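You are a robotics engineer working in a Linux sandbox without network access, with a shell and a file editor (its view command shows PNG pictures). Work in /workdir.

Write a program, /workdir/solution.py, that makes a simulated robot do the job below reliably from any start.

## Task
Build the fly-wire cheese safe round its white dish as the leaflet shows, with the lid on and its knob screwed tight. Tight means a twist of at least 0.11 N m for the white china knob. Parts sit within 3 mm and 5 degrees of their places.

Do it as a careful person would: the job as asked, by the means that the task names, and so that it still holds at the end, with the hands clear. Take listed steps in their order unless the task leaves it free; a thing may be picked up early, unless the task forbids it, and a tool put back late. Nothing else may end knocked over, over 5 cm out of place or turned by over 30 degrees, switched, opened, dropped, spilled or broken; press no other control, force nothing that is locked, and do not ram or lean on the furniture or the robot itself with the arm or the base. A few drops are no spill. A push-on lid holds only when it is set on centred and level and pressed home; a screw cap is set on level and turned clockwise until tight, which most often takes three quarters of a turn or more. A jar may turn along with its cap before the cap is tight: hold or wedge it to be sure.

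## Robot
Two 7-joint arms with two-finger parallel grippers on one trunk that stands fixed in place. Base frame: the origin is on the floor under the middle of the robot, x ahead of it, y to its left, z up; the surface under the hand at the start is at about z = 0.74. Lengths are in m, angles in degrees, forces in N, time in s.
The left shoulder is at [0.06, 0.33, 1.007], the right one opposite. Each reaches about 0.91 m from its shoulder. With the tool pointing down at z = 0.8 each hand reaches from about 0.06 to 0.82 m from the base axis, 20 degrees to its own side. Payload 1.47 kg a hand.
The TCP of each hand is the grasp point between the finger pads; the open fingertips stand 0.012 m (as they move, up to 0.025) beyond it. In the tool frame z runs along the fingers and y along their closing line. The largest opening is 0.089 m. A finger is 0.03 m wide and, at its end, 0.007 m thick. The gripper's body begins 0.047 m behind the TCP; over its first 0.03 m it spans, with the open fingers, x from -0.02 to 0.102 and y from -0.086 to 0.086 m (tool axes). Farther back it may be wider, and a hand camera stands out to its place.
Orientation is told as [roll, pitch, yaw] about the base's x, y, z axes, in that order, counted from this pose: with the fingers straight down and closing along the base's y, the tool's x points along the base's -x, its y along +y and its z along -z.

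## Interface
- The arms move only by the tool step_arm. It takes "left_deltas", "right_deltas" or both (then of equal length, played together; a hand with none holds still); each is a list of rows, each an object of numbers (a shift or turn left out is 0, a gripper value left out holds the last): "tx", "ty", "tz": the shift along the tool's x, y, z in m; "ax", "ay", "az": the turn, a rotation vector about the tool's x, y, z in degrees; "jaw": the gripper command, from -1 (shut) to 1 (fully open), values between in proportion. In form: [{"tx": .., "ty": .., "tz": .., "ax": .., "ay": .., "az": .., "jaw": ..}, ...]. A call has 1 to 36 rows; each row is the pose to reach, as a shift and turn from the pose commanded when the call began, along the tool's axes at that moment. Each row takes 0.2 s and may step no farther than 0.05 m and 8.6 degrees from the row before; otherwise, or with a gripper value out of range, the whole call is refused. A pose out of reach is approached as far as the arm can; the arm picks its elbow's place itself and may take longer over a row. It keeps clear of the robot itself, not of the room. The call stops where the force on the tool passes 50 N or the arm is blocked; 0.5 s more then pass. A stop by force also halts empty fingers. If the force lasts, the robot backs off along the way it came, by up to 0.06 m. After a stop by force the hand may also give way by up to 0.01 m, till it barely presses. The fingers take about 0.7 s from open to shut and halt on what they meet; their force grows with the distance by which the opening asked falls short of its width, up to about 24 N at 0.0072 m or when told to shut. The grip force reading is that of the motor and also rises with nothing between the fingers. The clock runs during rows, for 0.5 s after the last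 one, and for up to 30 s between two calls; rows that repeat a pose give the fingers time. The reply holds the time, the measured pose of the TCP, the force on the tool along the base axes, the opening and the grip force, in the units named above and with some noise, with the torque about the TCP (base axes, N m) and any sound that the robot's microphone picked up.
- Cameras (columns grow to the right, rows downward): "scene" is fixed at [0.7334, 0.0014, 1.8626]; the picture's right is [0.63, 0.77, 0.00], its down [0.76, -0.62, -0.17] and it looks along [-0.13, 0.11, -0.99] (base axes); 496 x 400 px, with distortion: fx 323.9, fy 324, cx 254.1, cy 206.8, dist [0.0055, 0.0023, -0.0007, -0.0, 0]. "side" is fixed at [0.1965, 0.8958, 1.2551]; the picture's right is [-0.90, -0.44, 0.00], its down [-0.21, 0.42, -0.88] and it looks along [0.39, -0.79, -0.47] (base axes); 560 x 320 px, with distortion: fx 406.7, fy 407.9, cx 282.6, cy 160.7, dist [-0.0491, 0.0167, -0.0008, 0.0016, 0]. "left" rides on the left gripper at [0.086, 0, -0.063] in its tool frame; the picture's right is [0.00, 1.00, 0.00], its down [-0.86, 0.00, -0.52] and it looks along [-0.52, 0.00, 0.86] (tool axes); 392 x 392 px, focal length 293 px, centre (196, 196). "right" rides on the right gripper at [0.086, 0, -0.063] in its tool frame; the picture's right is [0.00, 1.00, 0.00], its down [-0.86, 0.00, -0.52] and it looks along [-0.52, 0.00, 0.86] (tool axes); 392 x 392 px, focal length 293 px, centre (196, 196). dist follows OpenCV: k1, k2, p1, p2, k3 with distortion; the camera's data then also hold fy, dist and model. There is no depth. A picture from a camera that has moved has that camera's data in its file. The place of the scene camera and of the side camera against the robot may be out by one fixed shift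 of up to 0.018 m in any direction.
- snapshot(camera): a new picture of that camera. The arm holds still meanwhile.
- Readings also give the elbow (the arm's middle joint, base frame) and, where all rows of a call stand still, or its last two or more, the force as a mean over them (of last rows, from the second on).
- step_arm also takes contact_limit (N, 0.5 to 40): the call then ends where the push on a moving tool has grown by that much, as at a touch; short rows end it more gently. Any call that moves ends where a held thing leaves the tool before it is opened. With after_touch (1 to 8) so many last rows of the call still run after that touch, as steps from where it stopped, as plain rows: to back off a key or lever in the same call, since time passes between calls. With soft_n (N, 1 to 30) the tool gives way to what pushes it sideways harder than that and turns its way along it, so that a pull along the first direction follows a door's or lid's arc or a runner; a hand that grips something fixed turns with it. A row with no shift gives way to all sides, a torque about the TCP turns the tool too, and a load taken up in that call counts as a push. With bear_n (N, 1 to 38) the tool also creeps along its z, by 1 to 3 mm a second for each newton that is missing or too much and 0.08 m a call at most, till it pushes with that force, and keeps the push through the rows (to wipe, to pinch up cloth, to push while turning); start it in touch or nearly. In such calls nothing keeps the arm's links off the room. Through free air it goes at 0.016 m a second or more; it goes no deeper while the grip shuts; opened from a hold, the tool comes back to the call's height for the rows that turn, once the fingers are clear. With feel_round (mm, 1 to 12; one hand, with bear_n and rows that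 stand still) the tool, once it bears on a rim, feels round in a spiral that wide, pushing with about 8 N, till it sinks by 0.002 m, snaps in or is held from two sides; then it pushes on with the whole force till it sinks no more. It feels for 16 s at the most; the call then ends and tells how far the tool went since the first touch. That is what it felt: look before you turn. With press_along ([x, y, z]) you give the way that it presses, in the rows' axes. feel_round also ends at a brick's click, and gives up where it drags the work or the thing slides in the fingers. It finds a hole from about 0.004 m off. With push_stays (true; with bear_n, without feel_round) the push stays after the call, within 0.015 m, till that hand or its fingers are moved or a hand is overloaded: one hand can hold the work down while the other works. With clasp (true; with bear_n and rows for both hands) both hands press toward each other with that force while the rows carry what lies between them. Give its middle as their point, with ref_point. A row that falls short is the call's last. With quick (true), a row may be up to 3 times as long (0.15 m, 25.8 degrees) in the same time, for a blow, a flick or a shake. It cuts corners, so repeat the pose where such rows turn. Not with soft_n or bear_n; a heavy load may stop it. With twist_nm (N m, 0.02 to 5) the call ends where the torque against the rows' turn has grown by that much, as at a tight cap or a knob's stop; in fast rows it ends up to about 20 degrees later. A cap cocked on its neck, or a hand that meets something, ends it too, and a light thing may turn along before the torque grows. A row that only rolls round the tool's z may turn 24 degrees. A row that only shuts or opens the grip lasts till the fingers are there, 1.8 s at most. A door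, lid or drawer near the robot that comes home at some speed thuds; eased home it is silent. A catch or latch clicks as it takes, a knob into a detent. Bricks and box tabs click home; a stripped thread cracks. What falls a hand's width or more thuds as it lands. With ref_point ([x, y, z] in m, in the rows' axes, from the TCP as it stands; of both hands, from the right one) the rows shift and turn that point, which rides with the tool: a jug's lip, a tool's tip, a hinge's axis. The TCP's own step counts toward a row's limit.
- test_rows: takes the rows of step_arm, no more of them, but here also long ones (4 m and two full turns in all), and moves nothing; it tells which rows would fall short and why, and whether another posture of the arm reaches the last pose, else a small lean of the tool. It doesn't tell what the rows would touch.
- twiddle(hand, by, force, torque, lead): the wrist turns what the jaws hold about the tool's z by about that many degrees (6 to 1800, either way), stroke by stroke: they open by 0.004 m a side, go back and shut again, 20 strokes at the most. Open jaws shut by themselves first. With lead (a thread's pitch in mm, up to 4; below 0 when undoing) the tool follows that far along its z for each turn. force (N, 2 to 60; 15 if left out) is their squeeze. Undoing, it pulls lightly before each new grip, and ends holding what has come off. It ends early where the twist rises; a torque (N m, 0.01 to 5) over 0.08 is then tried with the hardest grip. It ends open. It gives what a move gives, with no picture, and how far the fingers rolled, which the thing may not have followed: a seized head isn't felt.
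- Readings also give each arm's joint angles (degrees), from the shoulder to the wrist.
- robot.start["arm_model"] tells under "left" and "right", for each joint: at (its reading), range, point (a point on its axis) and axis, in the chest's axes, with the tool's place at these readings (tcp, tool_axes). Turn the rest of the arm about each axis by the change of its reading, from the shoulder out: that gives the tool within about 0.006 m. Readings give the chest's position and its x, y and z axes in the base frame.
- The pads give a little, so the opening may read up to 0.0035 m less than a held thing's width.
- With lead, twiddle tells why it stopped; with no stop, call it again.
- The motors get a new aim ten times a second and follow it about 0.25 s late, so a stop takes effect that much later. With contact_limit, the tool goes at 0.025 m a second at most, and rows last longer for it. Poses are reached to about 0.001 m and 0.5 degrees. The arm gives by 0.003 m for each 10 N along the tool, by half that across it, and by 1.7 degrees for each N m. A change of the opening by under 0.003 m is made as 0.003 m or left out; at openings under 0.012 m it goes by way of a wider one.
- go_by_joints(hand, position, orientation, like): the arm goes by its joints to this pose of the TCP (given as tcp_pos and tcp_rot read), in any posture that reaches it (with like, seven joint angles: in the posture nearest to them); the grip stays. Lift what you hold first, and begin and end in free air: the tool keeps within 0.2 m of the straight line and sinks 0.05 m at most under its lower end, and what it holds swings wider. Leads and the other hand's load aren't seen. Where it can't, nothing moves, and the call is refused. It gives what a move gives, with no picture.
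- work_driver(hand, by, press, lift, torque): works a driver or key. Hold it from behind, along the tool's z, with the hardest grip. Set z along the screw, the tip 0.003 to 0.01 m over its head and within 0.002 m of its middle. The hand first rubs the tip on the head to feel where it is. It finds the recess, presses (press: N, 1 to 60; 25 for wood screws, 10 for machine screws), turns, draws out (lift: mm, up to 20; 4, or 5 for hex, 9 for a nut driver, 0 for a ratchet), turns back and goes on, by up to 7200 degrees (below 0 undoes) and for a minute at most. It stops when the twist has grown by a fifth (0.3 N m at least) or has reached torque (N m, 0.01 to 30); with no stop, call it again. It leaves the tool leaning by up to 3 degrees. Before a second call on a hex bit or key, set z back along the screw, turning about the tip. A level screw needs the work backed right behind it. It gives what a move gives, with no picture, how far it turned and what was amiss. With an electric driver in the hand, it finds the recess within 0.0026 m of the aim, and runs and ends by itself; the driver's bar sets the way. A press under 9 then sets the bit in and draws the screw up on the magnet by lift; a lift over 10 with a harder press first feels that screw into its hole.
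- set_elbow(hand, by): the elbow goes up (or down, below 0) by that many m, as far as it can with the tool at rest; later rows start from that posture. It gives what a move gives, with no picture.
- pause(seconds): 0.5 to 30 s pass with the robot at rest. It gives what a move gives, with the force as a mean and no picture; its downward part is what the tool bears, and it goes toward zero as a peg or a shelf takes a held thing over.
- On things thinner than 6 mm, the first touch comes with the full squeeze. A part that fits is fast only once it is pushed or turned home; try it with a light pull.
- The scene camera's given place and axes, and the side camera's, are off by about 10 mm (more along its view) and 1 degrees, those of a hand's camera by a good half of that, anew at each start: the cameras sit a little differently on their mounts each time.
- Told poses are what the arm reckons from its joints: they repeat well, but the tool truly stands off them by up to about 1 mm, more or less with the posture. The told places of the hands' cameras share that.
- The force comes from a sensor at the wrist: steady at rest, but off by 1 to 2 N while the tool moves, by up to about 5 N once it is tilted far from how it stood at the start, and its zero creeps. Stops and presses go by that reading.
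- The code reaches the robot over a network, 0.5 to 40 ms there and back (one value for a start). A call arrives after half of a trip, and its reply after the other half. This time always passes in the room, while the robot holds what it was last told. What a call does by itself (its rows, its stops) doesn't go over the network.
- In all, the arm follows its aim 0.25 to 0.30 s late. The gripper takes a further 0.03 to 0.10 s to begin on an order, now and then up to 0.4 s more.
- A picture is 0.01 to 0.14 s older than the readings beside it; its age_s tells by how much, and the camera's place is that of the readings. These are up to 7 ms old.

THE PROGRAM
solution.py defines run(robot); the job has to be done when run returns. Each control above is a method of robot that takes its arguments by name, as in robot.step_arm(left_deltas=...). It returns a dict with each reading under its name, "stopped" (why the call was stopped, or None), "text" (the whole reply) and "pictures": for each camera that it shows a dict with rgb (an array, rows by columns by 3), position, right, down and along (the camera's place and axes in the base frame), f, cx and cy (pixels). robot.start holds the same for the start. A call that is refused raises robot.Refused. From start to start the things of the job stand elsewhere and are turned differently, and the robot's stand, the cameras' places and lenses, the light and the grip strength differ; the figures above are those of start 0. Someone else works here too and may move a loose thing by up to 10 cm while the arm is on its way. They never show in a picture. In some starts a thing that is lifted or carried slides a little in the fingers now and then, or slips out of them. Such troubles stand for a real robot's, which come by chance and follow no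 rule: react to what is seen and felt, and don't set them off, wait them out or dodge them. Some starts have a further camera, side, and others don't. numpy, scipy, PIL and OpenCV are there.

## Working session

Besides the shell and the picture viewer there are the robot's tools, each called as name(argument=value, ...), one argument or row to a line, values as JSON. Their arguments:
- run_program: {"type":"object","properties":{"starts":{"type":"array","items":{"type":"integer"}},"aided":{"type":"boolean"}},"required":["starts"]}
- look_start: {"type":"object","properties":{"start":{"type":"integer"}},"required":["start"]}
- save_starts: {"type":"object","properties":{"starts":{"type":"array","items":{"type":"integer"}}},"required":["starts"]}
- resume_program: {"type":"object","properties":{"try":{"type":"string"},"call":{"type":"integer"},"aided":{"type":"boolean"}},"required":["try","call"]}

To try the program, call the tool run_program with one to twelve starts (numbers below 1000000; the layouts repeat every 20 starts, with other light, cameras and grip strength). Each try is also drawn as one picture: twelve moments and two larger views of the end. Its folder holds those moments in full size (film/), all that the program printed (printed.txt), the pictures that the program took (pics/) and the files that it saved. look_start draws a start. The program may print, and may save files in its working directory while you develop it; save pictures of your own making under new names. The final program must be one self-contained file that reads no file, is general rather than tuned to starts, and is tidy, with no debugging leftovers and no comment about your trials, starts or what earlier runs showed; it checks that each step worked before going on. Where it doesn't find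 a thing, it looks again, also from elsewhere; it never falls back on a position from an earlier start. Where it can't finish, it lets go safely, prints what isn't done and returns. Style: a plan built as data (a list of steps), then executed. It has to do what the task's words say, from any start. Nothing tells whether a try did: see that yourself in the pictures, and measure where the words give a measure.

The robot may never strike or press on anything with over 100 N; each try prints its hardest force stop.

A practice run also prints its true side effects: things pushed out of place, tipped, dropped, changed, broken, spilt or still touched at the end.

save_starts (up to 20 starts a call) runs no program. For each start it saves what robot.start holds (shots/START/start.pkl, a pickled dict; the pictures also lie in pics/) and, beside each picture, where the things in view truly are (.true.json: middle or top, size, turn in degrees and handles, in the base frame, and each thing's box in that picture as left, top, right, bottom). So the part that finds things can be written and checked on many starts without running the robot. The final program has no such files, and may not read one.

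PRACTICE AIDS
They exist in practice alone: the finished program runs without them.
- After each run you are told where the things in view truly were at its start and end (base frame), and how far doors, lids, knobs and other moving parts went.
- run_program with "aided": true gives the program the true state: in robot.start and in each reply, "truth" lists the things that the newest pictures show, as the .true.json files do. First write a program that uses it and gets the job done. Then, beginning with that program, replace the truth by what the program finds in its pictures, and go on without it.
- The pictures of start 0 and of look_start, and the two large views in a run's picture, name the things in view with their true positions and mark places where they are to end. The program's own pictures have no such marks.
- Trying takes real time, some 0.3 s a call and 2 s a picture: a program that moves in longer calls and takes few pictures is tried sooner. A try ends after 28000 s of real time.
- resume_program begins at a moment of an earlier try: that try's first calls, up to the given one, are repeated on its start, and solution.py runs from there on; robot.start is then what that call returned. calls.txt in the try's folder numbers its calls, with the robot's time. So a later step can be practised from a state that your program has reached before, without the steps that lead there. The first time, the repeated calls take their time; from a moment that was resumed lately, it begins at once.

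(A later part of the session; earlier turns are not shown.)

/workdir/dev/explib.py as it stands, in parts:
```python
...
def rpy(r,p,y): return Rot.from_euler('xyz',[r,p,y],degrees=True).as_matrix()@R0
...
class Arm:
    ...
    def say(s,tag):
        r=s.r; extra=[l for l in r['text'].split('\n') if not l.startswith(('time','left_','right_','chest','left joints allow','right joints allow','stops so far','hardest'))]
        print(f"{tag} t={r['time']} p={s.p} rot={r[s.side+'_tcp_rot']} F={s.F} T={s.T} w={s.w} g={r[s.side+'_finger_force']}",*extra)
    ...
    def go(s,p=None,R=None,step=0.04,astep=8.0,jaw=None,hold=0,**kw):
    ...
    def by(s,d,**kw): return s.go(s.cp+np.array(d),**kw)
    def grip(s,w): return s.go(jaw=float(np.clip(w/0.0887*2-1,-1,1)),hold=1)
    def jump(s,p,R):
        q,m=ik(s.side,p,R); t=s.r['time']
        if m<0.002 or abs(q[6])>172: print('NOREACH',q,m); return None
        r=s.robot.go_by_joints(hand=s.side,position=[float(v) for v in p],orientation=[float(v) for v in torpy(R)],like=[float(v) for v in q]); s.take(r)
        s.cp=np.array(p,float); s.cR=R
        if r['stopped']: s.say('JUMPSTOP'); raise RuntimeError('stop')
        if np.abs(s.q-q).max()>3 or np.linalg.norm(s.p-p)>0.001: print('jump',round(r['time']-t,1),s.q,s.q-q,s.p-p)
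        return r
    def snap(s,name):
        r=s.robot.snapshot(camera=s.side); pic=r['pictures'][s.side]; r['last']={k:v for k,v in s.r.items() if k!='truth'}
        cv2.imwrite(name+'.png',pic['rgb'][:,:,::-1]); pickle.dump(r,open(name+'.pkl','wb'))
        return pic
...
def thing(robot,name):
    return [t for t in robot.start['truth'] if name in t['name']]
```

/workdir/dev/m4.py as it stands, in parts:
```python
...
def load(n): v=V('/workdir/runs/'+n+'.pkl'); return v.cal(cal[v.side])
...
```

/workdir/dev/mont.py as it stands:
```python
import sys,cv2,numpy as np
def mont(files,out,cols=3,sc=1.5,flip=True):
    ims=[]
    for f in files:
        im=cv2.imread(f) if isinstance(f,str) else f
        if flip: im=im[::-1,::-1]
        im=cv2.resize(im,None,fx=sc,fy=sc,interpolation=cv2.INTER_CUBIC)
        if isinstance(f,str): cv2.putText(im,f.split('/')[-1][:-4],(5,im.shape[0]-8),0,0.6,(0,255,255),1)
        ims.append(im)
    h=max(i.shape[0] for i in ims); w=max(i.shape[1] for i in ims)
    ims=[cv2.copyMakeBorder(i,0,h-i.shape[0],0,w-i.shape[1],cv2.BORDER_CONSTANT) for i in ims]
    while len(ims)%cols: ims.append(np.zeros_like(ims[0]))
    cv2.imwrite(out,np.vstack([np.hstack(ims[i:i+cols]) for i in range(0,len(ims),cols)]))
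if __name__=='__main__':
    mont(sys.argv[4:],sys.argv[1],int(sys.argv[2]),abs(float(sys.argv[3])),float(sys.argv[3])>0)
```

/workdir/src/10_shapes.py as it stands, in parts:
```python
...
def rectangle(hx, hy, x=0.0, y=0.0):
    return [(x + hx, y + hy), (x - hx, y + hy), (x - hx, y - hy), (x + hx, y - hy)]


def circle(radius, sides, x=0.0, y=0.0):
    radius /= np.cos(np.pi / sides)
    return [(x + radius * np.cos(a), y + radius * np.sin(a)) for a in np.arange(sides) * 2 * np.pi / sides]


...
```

```bash
cd /workdir; cat dev/lib.py dev/explib.py dev/c1.py ov.py; cat solution.py | head -150
```

```text
import glob,pickle,json,sys,time
for _f in sorted(glob.glob('/workdir/src/*.py')): exec(compile(open(_f).read(),_f,'exec'))
from mont import mont
np.set_printoptions(precision=4,suppress=True,linewidth=170)
DOWN_=np.diag([-1.,1,-1,1])
def tool_of(r,side):
    ro,pi,ya=r[side+'_tcp_rot']; return pose(*r[side+'_tcp_pos'],ya,pi,ro)@DOWN_
MOUNT0=pose(0.092,0,-0.073,90,0,-31.15)
def oldpic(f,mount=MOUNT0):
    r=pickle.load(open('/workdir/runs/'+f+'.pkl','rb')); side=list(r['pictures'])[0]; t=tool_of(r['last'],side)
    return Picture(r['pictures'][side],t@mount,t,r['last'][side+'_opening'])
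def startpic(s,side,mount=MOUNT0):
    r=pickle.load(open(f'/workdir/shots/{s}/start.pkl','rb'))
    if side in('scene','side'): return Picture(r['pictures'][side])
    t=tool_of(r,side); return Picture(r['pictures'][side],t@mount,t,r[side+'_opening'])
def draw(fit,S=3,crop=True,gamma=0.75,size=620):
    ims={}
    for pic,px,n,_ in fit.lines():
        if id(pic) not in ims: ims[id(pic)]=[cv2.resize((255*(pic.rgb[:,:,::-1]/255.)**gamma).astype(np.uint8),None,fx=S,fy=S,interpolation=cv2.INTER_CUBIC),[]]
        im,al=ims[id(pic)]; al+=list(px)
        for p in px: cv2.circle(im,tuple(int(v) for v in np.round((p+.5)*S-.5)),1,(0,0,255),-1)
    out=[]
    for im,al in ims.values():
        if crop and al:
            lo=np.maximum((np.min(al,0)-12)*S,0).astype(int); hi=((np.max(al,0)+12)*S).astype(int); im=im[lo[1]:hi[1],lo[0]:hi[0]]
        f=min(1,size/max(im.shape)); out.append(cv2.resize(im,None,fx=f,fy=f,interpolation=cv2.INTER_AREA))
    return out
import numpy as np, cv2, pickle, time
from scipy.spatial.transform import Rotation as Rot
np.set_printoptions(precision=4,suppress=True,linewidth=160)
R0=np.diag([-1.,1.,-1.])
def rpy(r,p,y): return Rot.from_euler('xyz',[r,p,y],degrees=True).as_matrix()@R0
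def torpy(R): return Rot.from_matrix(R@R0).as_euler('xyz',degrees=True)
def Rz(a): a=np.radians(a); c,s=np.cos(a),np.sin(a); return np.array([[c,-s,0],[s,c,0],[0,0,1.]])
def Ry(a): a=np.radians(a); c,s=np.cos(a),np.sin(a); return np.array([[c,0,s],[0,1,0],[-s,0,c]])
def SH(side): return np.array([0.06,0.33 if side=='left' else -0.33,1.007])
def fk(side,q):
    s=-1 if side=='left' else 1
    R=Rz(s*q[0])@Ry(q[1]); p=SH(side)+R@[0,0,.293]; R=R@Rz(s*q[2]); e=p+R@[.0525,0,0]; R=R@Ry(q[3])
    w=e+R@[-.0775,0,.3425]; R=R@Rz(s*q[4])@Ry(q[5]); f=w+R@[-.076,0,.097]; R=R@Rz(s*q[6])
    return f+R@[0,0,.15],R@np.diag([-1.,-1,1]),e,w
def ik(side,p,R):
    s=-1 if side=='left' else 1
    S=SH(side); z=R[:,2]; o=np.array(p)-0.247*z-S
    a=np.array([o[0],o[1],0.]); a/=np.linalg.norm(a)
    l1=np.hypot(.293,.0525); l2=np.hypot(.0775,.3425)
    for i in range(12):
        u=a-(a@z)*z; u/=np.linalg.norm(u); w=o-0.076*u
        az=np.arctan2(w[1],w[0]); r=np.hypot(w[0],w[1]); d=np.linalg.norm(w); dd=min(d,l1+l2-1e-6)
        t=np.arctan2(r,w[2]); t1=t-np.arccos((l1*l1+dd*dd-l2*l2)/(2*l1*dd)); t2=t+np.arccos((l2*l2+dd*dd-l1*l1)/(2*l2*dd))
        q2=t1-np.arctan2(.0525,.293); f=t2+np.arctan2(.0775,.3425)
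        a=np.array([np.sin(f)*np.cos(az),np.sin(f)*np.sin(az),np.cos(f)])
    M=Rz(np.degrees(az))@Ry(np.degrees(f)); zl=M.T@z
    q5=np.degrees(np.arctan2(zl[1],zl[0])); q6=np.degrees(np.arccos(zl[2]))
    M=M@Rz(q5)@Ry(q6); x=M.T@(-R[:,0]); q7=np.degrees(np.arctan2(x[1],x[0]))
    return np.array([s*np.degrees(az),np.degrees(q2),0,np.degrees(f-q2),s*q5,q6,s*q7]), l1+l2-d
class Arm:
    def __init__(s,robot,side):
        s.robot=robot; s.side=side; s.take(robot.start); s.sync()
    def take(s,r):
        s.r=r; s.p=np.array(r[s.side+'_tcp_pos']); s.R=rpy(*r[s.side+'_tcp_rot']); s.q=np.array(r[s.side+'_joint angles'])
        s.F=np.array(r[s.side+'_contact_force']); s.T=np.array(r[s.side+'_wrist_torque']); s.w=r[s.side+'_opening']
    def sync(s): s.cp=s.p.copy(); s.cR=s.R.copy()
    def say(s,tag):
        r=s.r; extra=[l for l in r['text'].split('\n') if not l.startswith(('time','left_','right_','chest','left joints allow','right joints allow','stops so far','hardest'))]
        print(f"{tag} t={r['time']} p={s.p} rot={r[s.side+'_tcp_rot']} F={s.F} T={s.T} w={s.w} g={r[s.side+'_finger_force']}",*extra)
    def rows(s,p,R,step=0.04,astep=8.0,jaw=None):
        d=s.cR.T@(np.array(p)-s.cp); rv=Rot.from_matrix(s.cR.T@R).as_rotvec(degrees=True)
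        n=int(max(1,np.ceil(np.linalg.norm(d)/step),np.ceil(np.linalg.norm(rv)/astep)))
        out=[]
        for i in range(1,n+1):
            a=d*i/n; b=rv*i/n
            row=dict(tx=a[0],ty=a[1],tz=a[2],ax=b[0],ay=b[1],az=b[2])
            if jaw is not None: row['jaw']=jaw
            out.append({k:float(v) for k,v in row.items()})
        return out
    def go(s,p=None,R=None,step=0.04,astep=8.0,jaw=None,hold=0,**kw):
        if R is None: R=s.cR
        if p is None: p=s.cp
        rows=s.rows(p,R,step,astep,jaw); rows+= [rows[-1]]*hold
        r=s.robot.step_arm(**{s.side+'_deltas':rows},**kw); s.take(r)
        if r['stopped'] or np.linalg.norm(s.p-p)>0.004 or 'bear_n' in kw:
            s.say('STOP/short'); s.sync()
            if r['stopped'] and 'blocked' in r['stopped']: raise RuntimeError('blocked')
        else: s.cp=np.array(p,float); s.cR=R
        return r
    def by(s,d,**kw): return s.go(s.cp+np.array(d),**kw)
    def grip(s,w): return s.go(jaw=float(np.clip(w/0.0887*2-1,-1,1)),hold=1)
    def jump(s,p,R):
        q,m=ik(s.side,p,R); t=s.r['time']
        if m<0.002 or abs(q[6])>172: print('NOREACH',q,m); return None
        r=s.robot.go_by_joints(hand=s.side,position=[float(v) for v in p],orientation=[float(v) for v in torpy(R)],like=[float(v) for v in q]); s.take(r)
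        s.cp=np.array(p,float); s.cR=R
        if r['stopped']: s.say('JUMPSTOP'); raise RuntimeError('stop')
        if np.abs(s.q-q).max()>3 or np.linalg.norm(s.p-p)>0.001: print('jump',round(r['time']-t,1),s.q,s.q-q,s.p-p)
        return r
    def snap(s,name):
        r=s.robot.snapshot(camera=s.side); pic=r['pictures'][s.side]; r['last']={k:v for k,v in s.r.items() if k!='truth'}
        cv2.imwrite(name+'.png',pic['rgb'][:,:,::-1]); pickle.dump(r,open(name+'.pkl','wb'))
        return pic
    def view(s,target,dist,yaw=0,pitch=0,roll=0):
        R=rpy(roll,pitch,yaw); along=R@np.array([-0.517,0,0.856]); cam=np.array(target)-along*dist
        return cam-R@np.array([0.086,0,-0.063]),R
def thing(robot,name):
    return [t for t in robot.start['truth'] if name in t['name']]
from lib import *
M={}
for side,names in(('right',[f'base{i}' for i in range(7)]),('left',[f'lbase{i}' for i in range(6)])):
    ps=[oldpic('004_start3/'+n) for n in names]
    b0=pose(0.499,-0.0565,TABLE,-102)
    def layout(x):
        m=MOUNT0@pose(*x[:6]); return [(p,p.tool@m,SHAPES['base'],b0@pose(x[6],x[7],x[9],x[8])) for p in ps]
    for dz in(0.002,1e-6):
        t=time.time(); f=Fit(layout,[.006,.006,.01,.5,.5,.5,.001,.001,.3,dz]); print(side,f.x*[1e3,1e3,1e3,1,1,1,1e3,1e3,1,1e3],f.support,time.time()-t)
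    M[side]=MOUNT0@pose(*f.x[:6])
pickle.dump(M,open('mount3.pkl','wb'))
for side,names in(('right',['004_start3/'+n for n in('base0','base3','knob0','frame0')]),('right',['005_start3/kg0']),('left',['004_start3/'+n for n in('lbase0','lbase3','dish0')])):
    ps=[oldpic(n,M[side]) for n in names]
    from scipy.optimize import least_squares
    d=np.array((0.014, 0.001, 0.0, 0.016, 0.007, 0.0))
    for k in range(3):
      for it in range(4):
        res=[]
        for p in ps:
            sh=finger_shape(p.opening,d); f=Fit.__new__(Fit); f.layout=lambda x:[(p,p.camera,sh,p.tool)]; f.doubt=np.ones(1); f.x=np.zeros(1); f.cover=[]
            _,px,n,_=next(f.lines()); o,st=p.steepness(px,n,6 if it<2 else 2); i=st[:,1:-1].argmax(1)+1; r=np.arange(len(i)); a,b,c=st[r,i-1],st[r,i],st[r,i+1]
            res.append((px+n*(o[i]+.25*(a-c)/(a-2*b+c))[:,None],n,p,p.inside(p.project(carry(p.tool,sh.edges[:,0])),3)))
        def fun(y):
            e=d.copy(); e[[0,1,4]]=y
            return np.concatenate([((p.project(carry(p.tool,finger_shape(p.opening,e).edges[:,0]))[ok]-q)*n).sum(1) for q,n,p,ok in res])
        s=least_squares(fun,d[[0,1,4]],loss='cauchy',f_scale=0.5,x_scale=1e-3); d[[0,1,4]]=s.x
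      print(side,d*1000,np.median(np.abs(s.fun))); break
    print(np.round(s.fun[:len(res[0][0])],1))
import json,pickle,numpy as np,cv2
for s in range(20):
    t=json.load(open(f'shots/{s}/pics/000_scene.true.json'))['things']
    st=pickle.load(open(f'shots/{s}/start.pkl','rb'))
    print('---',s,st['left_tcp_pos'],st['right_tcp_pos'],st['chest position'], st['pictures']['scene']['position'], st['pictures']['scene']['rgb'].shape, list(st['pictures']))
    seen={}
    for x in t:
        n=x['name']
        if n in seen and n in('grooved corner post','fly-wire panel'):
            seen[n].append(x.get('yaw'));continue
        seen[n]=[x.get('yaw')]
        print('  ',n,x['centre'],x.get('size'),x.get('yaw'),x.get('foot_top_z'))
    print('   postyaws',seen.get('grooved corner post'))
import numpy as np, cv2, pickle, time
from scipy.spatial.transform import Rotation as Rot
np.set_printoptions(precision=4,suppress=True,linewidth=160)
R0=np.diag([-1.,1.,-1.])
def rpy(r,p,y): return Rot.from_euler('xyz',[r,p,y],degrees=True).as_matrix()@R0
def torpy(R): return Rot.from_matrix(R@R0).as_euler('xyz',degrees=True)
def Rz(a): a=np.radians(a); c,s=np.cos(a),np.sin(a); return np.array([[c,-s,0],[s,c,0],[0,0,1.]])
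def Ry(a): a=np.radians(a); c,s=np.cos(a),np.sin(a); return np.array([[c,0,s],[0,1,0],[-s,0,c]])
def SH(side): return np.array([0.06,0.33 if side=='left' else -0.33,1.007])
def fk(side,q):
    s=-1 if side=='left' else 1
    R=Rz(s*q[0])@Ry(q[1]); p=SH(side)+R@[0,0,.293]; R=R@Rz(s*q[2]); e=p+R@[.0525,0,0]; R=R@Ry(q[3])
    w=e+R@[-.0775,0,.3425]; R=R@Rz(s*q[4])@Ry(q[5]); f=w+R@[-.076,0,.097]; R=R@Rz(s*q[6])
    return f+R@[0,0,.15],R@np.diag([-1.,-1,1]),e,w
def ik(side,p,R):
    s=-1 if side=='left' else 1
    S=SH(side); z=R[:,2]; o=np.array(p)-0.247*z-S
    a=np.array([o[0],o[1],0.]); a/=np.linalg.norm(a)
    l1=np.hypot(.293,.0525); l2=np.hypot(.0775,.3425)
    for i in range(12):
        u=a-(a@z)*z; u/=np.linalg.norm(u); w=o-0.076*u
        az=np.arctan2(w[1],w[0]); r=np.hypot(w[0],w[1]); d=np.linalg.norm(w); dd=min(d,l1+l2-1e-6)
        t=np.arctan2(r,w[2]); t1=t-np.arccos((l1*l1+dd*dd-l2*l2)/(2*l1*dd)); t2=t+np.arccos((l2*l2+dd*dd-l1*l1)/(2*l2*dd))
        q2=t1-np.arctan2(.0525,.293); f=t2+np.arctan2(.0775,.3425)
        a=np.array([np.sin(f)*np.cos(az),np.sin(f)*np.sin(az),np.cos(f)])
    M=Rz(np.degrees(az))@Ry(np.degrees(f)); zl=M.T@z
    q5=np.degrees(np.arctan2(zl[1],zl[0])); q6=np.degrees(np.arccos(zl[2]))
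    M=M@Rz(q5)@Ry(q6); x=M.T@(-R[:,0]); q7=np.degrees(np.arctan2(x[1],x[0]))
    return np.array([s*np.degrees(az),np.degrees(q2),0,np.degrees(f-q2),s*q5,q6,s*q7]), l1+l2-d
class Arm:
    def __init__(s,robot,side):
        s.robot=robot; s.side=side; s.take(robot.start); s.sync()
    def take(s,r):
        s.r=r; s.p=np.array(r[s.side+'_tcp_pos']); s.R=rpy(*r[s.side+'_tcp_rot']); s.q=np.array(r[s.side+'_joint angles'])
        s.F=np.array(r[s.side+'_contact_force']); s.T=np.array(r[s.side+'_wrist_torque']); s.w=r[s.side+'_opening']
    def sync(s): s.cp=s.p.copy(); s.cR=s.R.copy()
    def say(s,tag):
        r=s.r; extra=[l for l in r['text'].split('\n') if not l.startswith(('time','left_','right_','chest','left joints allow','right joints allow','stops so far','hardest'))]
        print(f"{tag} t={r['time']} p={s.p} rot={r[s.side+'_tcp_rot']} F={s.F} T={s.T} w={s.w} g={r[s.side+'_finger_force']}",*extra)
    def rows(s,p,R,step=0.04,astep=8.0,jaw=None):
        d=s.cR.T@(np.array(p)-s.cp); rv=Rot.from_matrix(s.cR.T@R).as_rotvec(degrees=True)
        n=int(max(1,np.ceil(np.linalg.norm(d)/step),np.ceil(np.linalg.norm(rv)/astep)))
        out=[]
        for i in range(1,n+1):
            a=d*i/n; b=rv*i/n
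            row=dict(tx=a[0],ty=a[1],tz=a[2],ax=b[0],ay=b[1],az=b[2])
            if jaw is not None: row['jaw']=jaw
            out.append({k:float(v) for k,v in row.items()})
        return out
    def go(s,p=None,R=None,step=0.04,astep=8.0,jaw=None,hold=0,**kw):
        if R is None: R=s.cR
        if p is None: p=s.cp
        rows=s.rows(p,R,step,astep,jaw); rows+= [rows[-1]]*hold
        r=s.robot.step_arm(**{s.side+'_deltas':rows},**kw); s.take(r)
        if r['stopped'] or np.linalg.norm(s.p-p)>0.004 or 'bear_n' in kw:
            s.say('STOP/short'); s.sync()
            if r['stopped'] and 'blocked' in r['stopped']: raise RuntimeError('blocked')
        else: s.cp=np.array(p,float); s.cR=R
        return r
    def by(s,d,**kw): return s.go(s.cp+np.array(d),**kw)
    def grip(s,w): return s.go(jaw=float(np.clip(w/0.0887*2-1,-1,1)),hold=1)
    def jump(s,p,R):
        q,m=ik(s.side,p,R); t=s.r['time']
        if m<0.002 or abs(q[6])>172: print('NOREACH',q,m); return None
        r=s.robot.go_by_joints(hand=s.side,position=[float(v) for v in p],orientation=[float(v) for v in torpy(R)],like=[float(v) for v in q]); s.take(r)
        s.cp=np.array(p,float); s.cR=R
        if r['stopped']: s.say('JUMPSTOP'); raise RuntimeError('stop')
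        if np.abs(s.q-q).max()>3 or np.linalg.norm(s.p-p)>0.001: print('jump',round(r['time']-t,1),s.q,s.q-q,s.p-p)
        return r
    def snap(s,name):
        r=s.robot.snapshot(camera=s.side); pic=r['pictures'][s.side]; r['last']={k:v for k,v in s.r.items() if k!='truth'}
        cv2.imwrite(name+'.png',pic['rgb'][:,:,::-1]); pickle.dump(r,open(name+'.pkl','wb'))
        return pic
    def view(s,target,dist,yaw=0,pitch=0,roll=0):
        R=rpy(roll,pitch,yaw); along=R@np.array([-0.517,0,0.856]); cam=np.array(target)-along*dist
        return cam-R@np.array([0.086,0,-0.063]),R
def thing(robot,name):
    return [t for t in robot.start['truth'] if name in t['name']]
def run(robot):
    L=Arm(robot,'left'); R=Arm(robot,'right')
    def J(A,p,M): A.take(A.r); A.jump(p,M)
    R.jump([0.35,-0.3,1.0],rpy(0,0,-90))
    L.jump([0.68,0.40,0.85],rpy(0,0,90))
    for w in (0.0887,0.06,0.04,0.025,0.012,0.0):
        L.go([0.68,0.40,0.78]); L.grip(w)
        L.go([0.68,0.40,0.74],step=0.002,contact_limit=3); r=robot.pause(seconds=0.5); L.take(r); L.say(f'touch {w}')
    L.go([0.68,0.40,0.95]); L.grip(0.04)
    def show(A,B,name,c,yaws,d=0.17):
        sg=1 if B.side=='right' else -1
        P,M=B.view(c,d,yaw=sg*60,pitch=-52); B.grip(0.0887)
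        P2,_=B.view(c,d+0.08,yaw=sg*60,pitch=-52)
        B.jump(P2,M); B.go(P)
        for i,y in enumerate(yaws):
            A.go(R=rpy(0,0,y)); B.snap(f'{name}_{i}'); A.snap(f'{name}_own{i}')
        B.go(P2); B.jump([0.35,-0.33*sg,1.0],rpy(0,0,-90*sg))
    # post
    p=np.array([0.4545,0.1472,0]); M=rpy(0,0,183)
    L.jump(p+[0,0,0.93],M); L.go(p+[0,0,0.865],step=0.02); L.snap('pg0'); L.grip(0); L.say('post grip'); L.snap('pg1')
    L.go(p+[0,0,0.89],step=0.004); L.say('post up'); L.go(p+[0,0,1.05]); L.go([0.5,0.08,1.05])
    show(L,R,'post',[0.5,0.08,0.985],[183,138,93,48,228])
    L.go(R=M); L.go(p+[0,0,1.05]); L.go(p+[0,0,0.885]); L.go(p+[0,0,0.864],step=0.002,contact_limit=6); L.say('post back'); L.grip(0.04); L.go(p+[0,0,0.95])
    # panel
    p=np.array([0.6492,0.2235,0]); M=rpy(0,0,66); L.grip(0.025)
    L.jump(p+[0,0,0.93],M); L.go(p+[0,0,0.858],step=0.02); L.snap('ng0'); L.grip(0); L.say('panel grip'); L.snap('ng1')
    L.go(p+[0,0,0.885],step=0.004); L.say('panel up'); L.go(p+[0,0,1.05]); L.go([0.5,0.08,1.05])
    show(L,R,'panel',[0.5,0.08,0.975],[60,105,150],d=0.2)
    L.go(R=M); L.go(p+[0,0,1.05]); L.go(p+[0,0,0.878]); L.go(p+[0,0,0.857],step=0.002,contact_limit=6); L.say('panel back'); L.grip(0.025); L.go(p+[0,0,0.95])
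    # dish
    p=np.array([0.5022+0.0,0.3942+0.044,0]); M=rpy(0,0,180); L.grip(0.03)
    L.jump(p+[0,0,0.9],M); L.go(p+[0,0,0.782],step=0.02); L.snap('dg0'); L.grip(0); L.say('dish grip'); L.snap('dg1')
    L.go(p+[0,0,0.81],step=0.004); L.say('dish up'); L.go(p+[0,0,1.0]); L.go([0.5,0.12,1.0])
    show(L,R,'dish',[0.5,0.08,0.985],[180,150],d=0.19)
    L.go(R=M); L.go(p+[0,0,1.0]); L.go(p+[0,0,0.80]); L.go(p+[0,0,0.78],step=0.002,contact_limit=4); L.say('dish back'); L.grip(0.03); L.go(p+[0,0,0.95])
    L.jump([0.35,0.33,1.0],rpy(0,0,90))
    # lid
    p=np.array([0.7229,-0.2427,0]); M=rpy(0,0,-107.5); R.grip(0.04)
    R.jump(p+[0,0,0.88],M); R.go(p+[0,0,0.7795],step=0.02); R.snap('lg0'); R.grip(0); R.say('lid grip'); R.snap('lg1')
    R.go(p+[0,0,0.81],step=0.004); R.say('lid up'); R.go(p+[0,0,0.9]); R.go([0.55,-0.08,1.03])
    show(R,L,'lid',[0.55,-0.08,0.985],[-150,-105],d=0.24)
    R.go(R=M); R.go(p+[0,0,0.9]); R.go(p+[0,0,0.80]); R.go(p+[0,0,0.775],step=0.002,contact_limit=4); R.say('lid back'); R.grip(0.05); R.go(p+[0,0,0.9])
    # knob
    p=np.array([0.553,-0.441,0]); M=rpy(0,0,-90)
    R.jump(p+[0,0,0.88],M); R.go(p+[0,0,0.775],step=0.02); R.snap('kg0'); R.grip(0); R.say('knob grip'); R.snap('kg1')
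    R.go(p+[0,0,0.9]); R.go([0.55,-0.08,1.03]); R.go(R=rpy(0,0,-150))
    P,M2=L.view([0.55,-0.08,1.0],0.14,yaw=-60,pitch=-52); L.jump(P+[0,0.05,0],M2); L.go(P); L.snap('knob_0')
    R.go(R=rpy(0,45,-150)@np.eye(3)); L.snap('knob_1')
```

```bash
cd /workdir; python3 - <<'E'
import json
t=json.load(open('shots/3/pics/000_scene.true.json'))
for k,v in t.items():
    if k!='things': print(k,v)
for x in t['things']: print(x)
E
ls runs/005_start3 | head -30; cat runs/005_start3/printed.txt | tail -30
```

```text
time_s 0.0
{'name': 'oak safe base', 'centre': [0.499, -0.056, 0.751], 'size': [0.18, 0.18, 0.022], 'yaw': -102.0, 'tilt': 0, 'foot_top_z': [0.74, 0.762], 'box': [179, 175, 262, 256]}
{'name': 'grooved corner post', 'centre': [0.449, 0.254, 0.811], 'size': [0.02, 0.02, 0.131], 'yaw': -87.0, 'tilt': 0, 'foot_top_z': [0.746, 0.877], 'box': [337, 176, 355, 198]}
{'name': 'fly-wire panel', 'centre': [0.649, 0.222, 0.798], 'size': [0.133, 0.006, 0.104], 'yaw': -114.0, 'tilt': 0, 'foot_top_z': [0.746, 0.85], 'box': [308, 254, 370, 284]}
{'name': 'grooved corner post', 'centre': [0.451, 0.2, 0.811], 'size': [0.02, 0.02, 0.131], 'yaw': 3.0, 'tilt': 0, 'foot_top_z': [0.746, 0.877], 'box': [317, 177, 332, 198]}
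{'name': 'fly-wire panel', 'centre': [0.691, 0.203, 0.798], 'size': [0.133, 0.006, 0.104], 'yaw': -114.0, 'tilt': 0, 'foot_top_z': [0.746, 0.85], 'box': [302, 272, 363, 301]}
{'name': 'grooved corner post', 'centre': [0.454, 0.146, 0.811], 'size': [0.02, 0.02, 0.131], 'yaw': -87.0, 'tilt': 0, 'foot_top_z': [0.746, 0.877], 'box': [296, 178, 309, 200]}
{'name': 'fly-wire panel', 'centre': [0.733, 0.185, 0.798], 'size': [0.133, 0.006, 0.104], 'yaw': -114.0, 'tilt': 0, 'foot_top_z': [0.746, 0.85], 'box': [294, 291, 356, 320]}
{'name': 'grooved corner post', 'centre': [0.457, 0.092, 0.811], 'size': [0.02, 0.02, 0.131], 'yaw': -177.0, 'tilt': 0, 'foot_top_z': [0.746, 0.877], 'box': [275, 179, 286, 201]}
{'name': 'fly-wire panel', 'centre': [0.775, 0.166, 0.798], 'size': [0.133, 0.006, 0.104], 'yaw': -114.0, 'tilt': 0, 'foot_top_z': [0.746, 0.85], 'box': [288, 311, 349, 338]}
{'name': 'white cheese dish', 'centre': [0.502, 0.393, 0.754], 'size': [0.094, 0.092, 0.029], 'yaw': -31.0, 'tilt': 0, 'foot_top_z': [0.74, 0.769], 'box': [380, 195, 417, 230]}
{'name': 'square top frame', 'centre': [0.52, -0.262, 0.747], 'size': [0.17, 0.17, 0.014], 'yaw': -90.0, 'tilt': 0, 'foot_top_z': [0.74, 0.754], 'box': [105, 192, 177, 258]}
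{'name': 'green safe lid', 'centre': [0.723, -0.242, 0.759], 'size': [0.15, 0.15, 0.039], 'yaw': 163.0, 'tilt': 0, 'foot_top_z': [0.74, 0.779], 'box': [103, 266, 184, 345]}
{'name': 'white china knob', 'centre': [0.553, -0.441, 0.754], 'size': [0.032, 0.032, 0.029], 'yaw': -10.0, 'tilt': 0, 'foot_top_z': [0.74, 0.769], 'box': [61, 230, 77, 243]}
{'name': 'post rack', 'centre': [0.453, 0.173, 0.751], 'size': [0.2, 0.06, 0.022], 'yaw': -87.0, 'tilt': 0, 'foot_top_z': [0.74, 0.762], 'box': [271, 183, 350, 211]}
{'name': 'panel rack', 'centre': [0.712, 0.194, 0.75], 'size': [0.16, 0.17, 0.02], 'yaw': -114.0, 'tilt': 0, 'foot_top_z': [0.74, 0.76], 'box': [280, 253, 366, 346]}
calls.txt
dg0.pkl
dg0.png
dg1.pkl
dg1.png
dish_0.pkl
dish_0.png
dish_1.pkl
dish_1.png
dish_own0.pkl
dish_own0.png
dish_own1.pkl
dish_own1.png
film
film.png
kg0.pkl
kg0.png
kg1.pkl
kg1.png
knob_0.pkl
knob_0.png
knob_1.pkl
knob_1.png
lg0.pkl
lg0.png
lg1.pkl
lg1.png
lid_0.pkl
lid_0.png
lid_1.pkl
STOP/short t=27.9 p=[0.6802 0.3995 0.7653] rot=[-0.1, -0.1, 90.0] F=[-0.2 -0.1  0.9] T=[0.02 0.02 0.  ] w=0.0248 g=0.2 stopped in row 10 (left hand): the force on the tool changed by as much as was asked; the commanded pose now lies on the row's line, as far along as the tool got
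touch 0.025 t=28.9 p=[0.6803 0.3995 0.7653] rot=[-0.2, -0.1, 90.0] F=[-0.2 -0.2  0.6] T=[0.03 0.   0.  ] w=0.0248 g=0.2
STOP/short t=33.2 p=[0.68   0.4005 0.7653] rot=[-0.1, -0.1, 90.0] F=[-0.2 -0.2  0.9] T=[ 0.03  0.02 -0.01] w=0.012 g=0.3 stopped in row 10 (left hand): the force on the tool changed by as much as was asked; the commanded pose now lies on the row's line, as far along as the tool got
touch 0.012 t=34.2 p=[0.6801 0.4005 0.7653] rot=[-0.2, -0.1, 90.0] F=[-0.3 -0.1  0.6] T=[ 0.01 -0.02 -0.01] w=0.012 g=0.1
STOP/short t=38.6 p=[0.6798 0.3996 0.7644] rot=[-0.1, -0.1, 90.0] F=[0.  0.  0.4] T=[ 0.01 -0.03  0.01] w=0.0 g=21.9 stopped in row 10 (left hand): the force on the tool changed by as much as was asked; the commanded pose now lies on the row's line, as far along as the tool got
touch 0.0 t=39.6 p=[0.6798 0.3996 0.7644] rot=[-0.1, -0.1, 90.0] F=[-0.1 -0.2  0.2] T=[ 0.03 -0.01  0.  ] w=0.0 g=21.9
jump 3.1 [ 17.8  -4.2   7.  128.    0.3  56.2  27.5] [-7.0617 -0.0263  7.      0.0413  0.3    -0.015  -0.3617] [0.0001 0.0001 0.0003]
post grip t=49.6 p=[0.4546 0.1469 0.865 ] rot=[-0.2, 0.0, -177.2] F=[ 0.1 -0.2  0. ] T=[-0.01  0.01  0.  ] w=0.02 g=25.7
post up t=51.6 p=[0.4543 0.1469 0.8899] rot=[-0.2, 0.1, -177.2] F=[ 0.  -0.1 -0.3] T=[0.02 0.01 0.  ] w=0.02 g=26.5
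STOP/short t=66.5 p=[0.5069 0.0801 1.0508] rot=[3.0, 0.3, 53.7] F=[ 25.3 -15.2  -0.2] T=[1.14 1.89 2.91] w=0.02 g=27.7
STOP/short t=71.5 p=[0.5001 0.0796 1.0499] rot=[2.9, 0.9, -137.9] F=[ 0.   0.1 -0.4] T=[-0.02  0.    0.  ] w=0.02 g=27.0
STOP/short t=84.4 p=[0.454  0.1472 0.8649] rot=[0.1, -0.1, -176.7] F=[ 0.5 -0.1  0.5] T=[0.01 0.   0.  ] w=0.02 g=27.1 stopped in row 11 (left hand): the force on the tool changed by as much as was asked; the commanded pose now lies on the row's line, as far along as the tool got
post back t=84.4 p=[0.454  0.1472 0.8649] rot=[0.1, -0.1, -176.7] F=[ 0.5 -0.1  0.5] T=[0.01 0.   0.  ] w=0.02 g=27.1 stopped in row 11 (left hand): the force on the tool changed by as much as was asked; the commanded pose now lies on the row's line, as far along as the tool got
panel grip t=93.7 p=[0.6494 0.2232 0.8578] rot=[0.0, 0.1, 66.0] F=[0.2 0.2 0.2] T=[-0.04  0.03 -0.01] w=0.006 g=25.8
panel up t=95.7 p=[0.6487 0.2234 0.8851] rot=[0.0, 0.1, 66.0] F=[ 0.2  0.  -0.1] T=[-0.01  0.03  0.  ] w=0.006 g=26.3
panel back t=124.2 p=[0.6493 0.2235 0.8577] rot=[0.1, 0.1, 66.0] F=[-0.1  0.3  1.6] T=[-0.05  0.01 -0.02] w=0.006 g=25.6
jump 2.4 [ -9.1   1.8  -4.8 126.7   0.4  51.4 -14. ] [ 4.6493 -0.1126 -4.8     0.3795  0.4    -0.3668 -0.2507] [-0.0007  0.0003 -0.0005]
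dish grip t=132.9 p=[0.5024 0.4384 0.7844] rot=[0.7, 0.3, 179.9] F=[-0.1  0.5  4.6] T=[-0.32  0.07 -0.04] w=0.0092 g=26.9
dish up t=135.1 p=[0.5024 0.4382 0.8101] rot=[0.1, 0.2, 180.0] F=[ 0.   0.  -1.2] T=[ 0.04 -0.01 -0.01] w=0.0072 g=27.2
STOP/short t=161.4 p=[0.5024 0.438  0.7971] rot=[0.3, -0.1, 179.8] F=[ 0.3  0.  -0.9] T=[ 0.04  0.05 -0.01] w=0.0072 g=26.9 stopped in row 4 (left hand): the force on the tool changed by as much as was asked; the commanded pose now lies on the row's line, as far along as the tool got
dish back t=161.4 p=[0.5024 0.438  0.7971] rot=[0.3, -0.1, 179.8] F=[ 0.3  0.  -0.9] T=[ 0.04  0.05 -0.01] w=0.0072 g=26.9 stopped in row 4 (left hand): the force on the tool changed by as much as was asked; the commanded pose now lies on the row's line, as far along as the tool got
jump 2.3 [  6.1  45.5   2.3  65.1  -1.7  69.5 -64.2] [-1.4023  0.291   2.3    -0.4897 -1.7     0.2987  0.7977] [ 0.001  -0.0002  0.0005]
lid grip t=172.6 p=[ 0.7233 -0.2423  0.7809] rot=[0.0, 0.1, -107.5] F=[-0.5  0.4  2.3] T=[-0.04 -0.05  0.03] w=0.024 g=27.1
lid up t=174.7 p=[ 0.7225 -0.2426  0.8099] rot=[-0.1, 0.1, -107.5] F=[-0.5  0.2 -1.5] T=[-0.04 -0.06  0.01] w=0.024 g=27.0
jump 4.4 [  1.4 -37.2  -0.9 144.2  -0.7  73.2 -89. ] [ 1.4     0.2086 -0.9     0.0194 -0.7    -0.0279  1.    ] [-0.0001 -0.001  -0.0007]
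STOP/short t=202.4 p=[ 0.7236 -0.243   0.7809] rot=[-0.1, 0.1, -107.4] F=[-0.3  0.3 -0.5] T=[-0.03 -0.13  0.  ] w=0.024 g=26.5 stopped in row 13 (right hand): the force on the tool changed by as much as was asked; the commanded pose now lies on the row's line, as far along as the tool got
lid back t=202.4 p=[ 0.7236 -0.243   0.7809] rot=[-0.1, 0.1, -107.4] F=[-0.3  0.3 -0.5] T=[-0.03 -0.13  0.  ] w=0.024 g=26.5 stopped in row 13 (right hand): the force on the tool changed by as much as was asked; the commanded pose now lies on the row's line, as far along as the tool got
knob grip t=209.9 p=[ 0.5525 -0.4409  0.7749] rot=[0.1, -0.1, -90.1] F=[-0.1  0.3  0.1] T=[-0.05 -0.01  0.02] w=0.0316 g=26.9
jump 24.9 [ 26.1  -4.5   6.  125.9  67.5  24.1  96.8] [-6.0423  0.0309  6.     -0.1735  1.0173  0.4233 -0.5909] [-0.0003 -0.0014  0.0007]
STOP/short t=223.9 p=[ 0.5528 -0.0808  1.0363] rot=[-0.5, 44.8, -151.2] F=[6.2 3.7 7. ] T=[-0.08  0.73 -0.29] w=0.0316 g=26.7
```

look_start(
  start=3,
)

```text
time: 0.0
left_tcp_pos: [0.4093, 0.2159, 1.0619]
left_tcp_rot: [0.0, -0.1, 0.1]
left_contact_force: [0.0, 0.0, 0.0]
left_wrist_torque: [0.0, 0.0, 0.0]
left_opening: 0.0888
left_finger_force: 0.1
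left_joint angles: [83.7, -37.8, -47.9, 121.3, -27.2, 86.5, -135.7]
left_elbow: [0.082, 0.4849, 1.2601]
right_tcp_pos: [0.4497, -0.1096, 1.0172]
right_tcp_rot: [0.1, 0.0, -0.4]
right_contact_force: [0.0, 0.0, 0.0]
right_wrist_torque: [0.0, 0.0, 0.0]
right_opening: 0.0888
right_finger_force: 0.0
right_joint angles: [29.9, -5.8, -0.4, 115.0, 0.0, 70.7, -150.1]
right_elbow: [0.0803, -0.3191, 1.3038]
chest position: [0.0001, 0.0, 1.0069]
chest axes: [[1.0, 0.0, 0.0], [0.0, 1.0, 0.0], [0.0, 0.0, 1.0]]
pictures: runs/006_start3/pics/000_scene.png, runs/006_start3/pics/000_right.png, runs/006_start3/pics/000_left.png, runs/006_start3/pics/000_side.png
```

View /workdir/runs/006_start3/pics/000_scene.png

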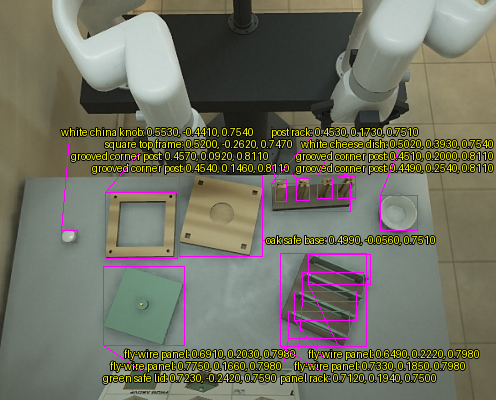

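View /workdir/runs/006_start3/pics/000_side.png

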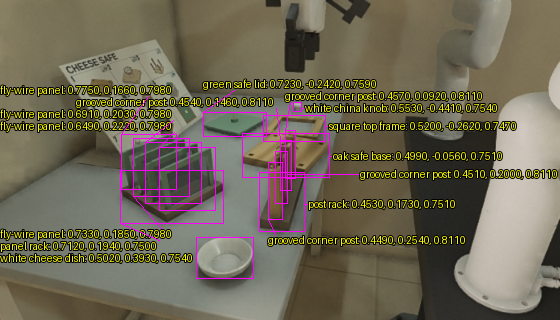

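```bash
cd /workdir; python3 ov.py | awk '/^--- 7 /,/^--- 8 /'; cat > dev/expA.py <<'E'
def run(robot):
    L=Arm(robot,'left'); R=Arm(robot,'right')
    b=thing(robot,'safe base')[0]; c=np.array(b['centre']); yaw=b['yaw']
    L.jump([0.35,0.33,1.0],rpy(0,0,90))
    # side of the base that faces the robot
    a=min([yaw+90*k for k in range(-4,5)],key=lambda a:abs(a-180))
    d=np.array([np.cos(np.radians(a)),np.sin(np.radians(a)),0])
    p=c+d*(0.09+0.02656)/2; p[2]=0
    M=rpy(0,0,a+90-360)
    R.grip(0.075)
    R.jump(p+[0,0,0.86],M); R.snap('b0'); R.go(p+[0,0,0.79]); R.go(p+[0,0,0.76],step=0.002,contact_limit=3); R.say('touch')
    R.by([0,0,0.0045]); R.snap('b1'); R.grip(0); R.say('grip'); R.snap('b2')
    R.by([-0.03,0,0],step=0.01); R.say('drag'); R.snap('b3')
    R.by([0,0,0.01],step=0.004); R.say('lift'); R.snap('b4'); R.by([0,0,-0.01],step=0.004)
    R.by([-0.05,0,0],step=0.01); R.say('drag')
    R.grip(0.075); R.by([0,0,0.1]); R.snap('b5')
    R.jump([0.35,-0.33,1.0],rpy(0,0,-90))
    ps=sorted(thing(robot,'fly-wire panel'),key=lambda t:t['centre'][0]); p=np.array(ps[0]['centre']); p[2]=0
    M=rpy(0,0,ps[0]['yaw']+180); L.grip(0.025)
    L.jump(p+[0,0,0.93],M); L.go(p+[0,0,0.85],step=0.02); L.grip(0); L.say('panel grip')
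    L.by([-0.01,0,0],step=0.003); L.say('drag rack'); L.by([-0.025,0,0],step=0.003); L.say('drag rack'); L.grip(0.025); L.by([0,0,0.1])
    robot.snapshot(camera='scene')
E
cat dev/explib.py dev/expA.py > solution.py
```

```text
--- 7 [0.3466, 0.6095, 1.0291] [0.4297, -0.1713, 1.021] [0.0001, 0.0001, 1.0069] [ 0.294  -0.2565  1.8779] (400, 496, 3) ['scene', 'right', 'left', 'side']
   oak safe base [0.682, -0.052, 0.751] [0.18, 0.18, 0.022] -92.0 [0.74, 0.762]
   grooved corner post [0.503, 0.18, 0.811] [0.02, 0.02, 0.131] -96.0 [0.746, 0.877]
   fly-wire panel [0.583, 0.174, 0.798] [0.133, 0.006, 0.104] -96.0 [0.746, 0.85]
   white cheese dish [0.768, 0.368, 0.754] [0.094, 0.092, 0.029] -4.0 [0.74, 0.769]
   square top frame [0.533, -0.421, 0.747] [0.17, 0.17, 0.014] 72.0 [0.74, 0.754]
   green safe lid [0.778, -0.285, 0.759] [0.15, 0.15, 0.039] -115.0 [0.74, 0.779]
   white china knob [0.693, -0.466, 0.754] [0.032, 0.032, 0.029] -178.0 [0.74, 0.769]
   post rack [0.494, 0.099, 0.751] [0.2, 0.06, 0.022] -96.0 [0.74, 0.762]
   postyaws [-96.0, -6.0, -96.0, 174.0]
--- 8 [0.3547, 0.1673, 1.0918] [0.4429, -0.1339, 1.0182] [0.0001, 0.0, 1.0069] [0.3952 0.226  1.7676] (400, 496, 3) ['scene', 'right', 'left', 'side']
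```

run_program(
  starts=[7],
  aided=true,
)

```text
start 7: the program ran to its end; ended at 38 s after 29 calls; force stops 0; side effects: none; picture: runs/007_start7/film.png
truly, at the start (base frame, m): oak safe base middle [0.682, -0.052, 0.751], turned -92.0 degrees; grooved corner post middle [0.503, 0.18, 0.811], turned -96.0 degrees; fly-wire panel middle [0.583, 0.174, 0.798], turned -96.0 degrees; grooved corner post middle [0.497, 0.126, 0.811], turned -6.0 degrees; fly-wire panel middle [0.629, 0.169, 0.798], turned -96.0 degrees; grooved corner post middle [0.492, 0.072, 0.811], turned -96.0 degrees; fly-wire panel middle [0.675, 0.164, 0.798], turned -96.0 degrees; grooved corner post middle [0.486, 0.019, 0.811], turned 174.0 degrees; fly-wire panel middle [0.721, 0.159, 0.798], turned -96.0 degrees; white cheese dish middle [0.768, 0.368, 0.754], turned -4.0 degrees; square top frame middle [0.533, -0.421, 0.747], turned 72.0 degrees; green safe lid middle [0.778, -0.285, 0.759], turned -115.0 degrees; white china knob middle [0.693, -0.466, 0.754], turned -178.0 degrees; post rack middle [0.494, 0.099, 0.751], turned -96.0 degrees
truly, at the end (base frame, m): oak safe base middle [0.604, -0.053, 0.751], turned -92.0 degrees; grooved corner post middle [0.503, 0.18, 0.811], turned -96.0 degrees; fly-wire panel middle [0.55, 0.174, 0.798], turned -96.0 degrees; grooved corner post middle [0.497, 0.126, 0.811], turned -6.0 degrees; fly-wire panel middle [0.6, 0.17, 0.798], turned -96.0 degrees; grooved corner post middle [0.491, 0.073, 0.811], turned -96.0 degrees; fly-wire panel middle [0.646, 0.166, 0.798], turned -96.0 degrees; grooved corner post middle [0.485, 0.019, 0.811], turned 174.0 degrees; fly-wire panel middle [0.691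, 0.161, 0.798], turned -96.0 degrees; white cheese dish middle [0.768, 0.368, 0.754], turned -4.0 degrees; square top frame middle [0.533, -0.421, 0.747], turned 72.0 degrees; green safe lid middle [0.778, -0.285, 0.759], turned -115.0 degrees; white china knob middle [0.693, -0.466, 0.754], turned -178.0 degrees; panel rack middle [0.622, 0.168, 0.75], turned -96.0 degrees; post rack middle [0.494, 0.099, 0.751], turned -96.0 degrees; living room light switch middle [0.55, -0.587, 1.15], slid to -0.0 (shut 0.0, open 0.003)
truly, parts that move: living room light switch slides from 0 (shut) to 3 (open) mm: -0 at the start, -0 to -0 on the way, -0 at the end
STOP/short t=12.8 p=[ 0.6244 -0.0495  0.7727] rot=[0.3, 0.0, -92.1] F=[-0.6  0.   0.4] T=[-0.02 -0.04  0.  ] w=0.0749 g=0.1 stopped in row 12 (right hand): the force on the tool changed by as much as was asked; the commanded pose now lies on the row's line, as far along as the tool got
touch t=12.8 p=[ 0.6244 -0.0495  0.7727] rot=[0.3, 0.0, -92.1] F=[-0.6  0.   0.4] T=[-0.02 -0.04  0.  ] w=0.0749 g=0.1 stopped in row 12 (right hand): the force on the tool changed by as much as was asked; the commanded pose now lies on the row's line, as far along as the tool got
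grip t=15.2 p=[ 0.624  -0.0497  0.7772] rot=[0.1, 0.0, -92.0] F=[-2.   0.6  0.3] T=[-0.08  0.03  0.14] w=0.0597 g=21.7
drag t=16.6 p=[ 0.5938 -0.05    0.7773] rot=[0.2, 0.0, -92.0] F=[-0.8 -0.9 -0.1] T=[ 0.04 -0.28  0.03] w=0.0597 g=22.1
lift t=17.8 p=[ 0.5934 -0.0502  0.7863] rot=[-0.5, 0.0, -92.0] F=[ 0.   0.1 -5. ] T=[-0.03  0.28  0.  ] w=0.0597 g=21.5
drag t=20.7 p=[ 0.544  -0.0504  0.7775] rot=[0.0, -0.1, -92.2] F=[ 0.1 -0.8 -3.3] T=[-0.08  0.07 -0.1 ] w=0.0597 g=21.7
panel grip t=31.7 p=[0.583  0.1743 0.8498] rot=[0.2, 0.0, 84.1] F=[ 0.4  0.3 -0.1] T=[-0.05 -0.03 -0.02] w=0.0055 g=20.7
drag rack t=33.0 p=[0.5741 0.1737 0.8514] rot=[-0.5, 0.0, 84.1] F=[3.2 0.1 0.7] T=[-0.01 -0.23  0.02] w=0.0061 g=21.2
drag rack t=35.4 p=[0.5488 0.174  0.8505] rot=[-0.4, 0.0, 84.1] F=[ 3.7  0.  -0.4] T=[-0.09 -0.04 -0.02] w=0.0061 g=20.9
```

```bash
cd /workdir; cat > dev/plotlay.py <<'E'
import json,numpy as np,cv2
S=420; out=[]
def P(x,y): return (int((0.62-y)*S*0.95),int((1.05-x)*S*0.95))
for s in range(20):
    seen={}
    for cam in('scene','side','left','right'):
        try: t=json.load(open(f'/workdir/shots/{s}/pics/000_{cam}.true.json'))['things']
        except: continue
        for x in t: seen[(x['name'],tuple(x['centre']))]=x
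    im=np.full((310,480,3),255,np.uint8)
    for sg in(1,-1):
        for r in(0.62,0.70): cv2.circle(im,P(0.06,sg*.33),int(r*S*.95),(220,220,220),1)
    for x in seen.values():
        if 'switch' in x['name']: cv2.line(im,P(0.2,x['centre'][1]),P(1.1,x['centre'][1]),(0,0,0),1); continue
        c=np.array(x['centre'][:2]); a=np.radians(x['yaw']); R=np.array([[np.cos(a),-np.sin(a)],[np.sin(a),np.cos(a)]]); h=np.array(x['size'][:2])/2
        pts=np.array([P(*(c+R@(h*k))) for k in((1,1),(-1,1),(-1,-1),(1,-1))])
        col={'oak safe base':(0,0,255),'square top frame':(0,140,255),'green safe lid':(0,160,0),'white china knob':(255,0,255),'white cheese dish':(255,0,0)}.get(x['name'],(80,80,80))
        cv2.polylines(im,[pts],True,col,1)
    cv2.putText(im,str(s),(5,20),0,0.7,(0,0,0),2); cv2.rectangle(im,(0,0),(479,309),(0,0,0),1); out.append(im)
cv2.imwrite('/workdir/pics/lay.png',np.vstack([np.hstack(out[i:i+4]) for i in range(0,20,4)]))
E
python3 dev/plotlay.py
```

```text
(no output)
```

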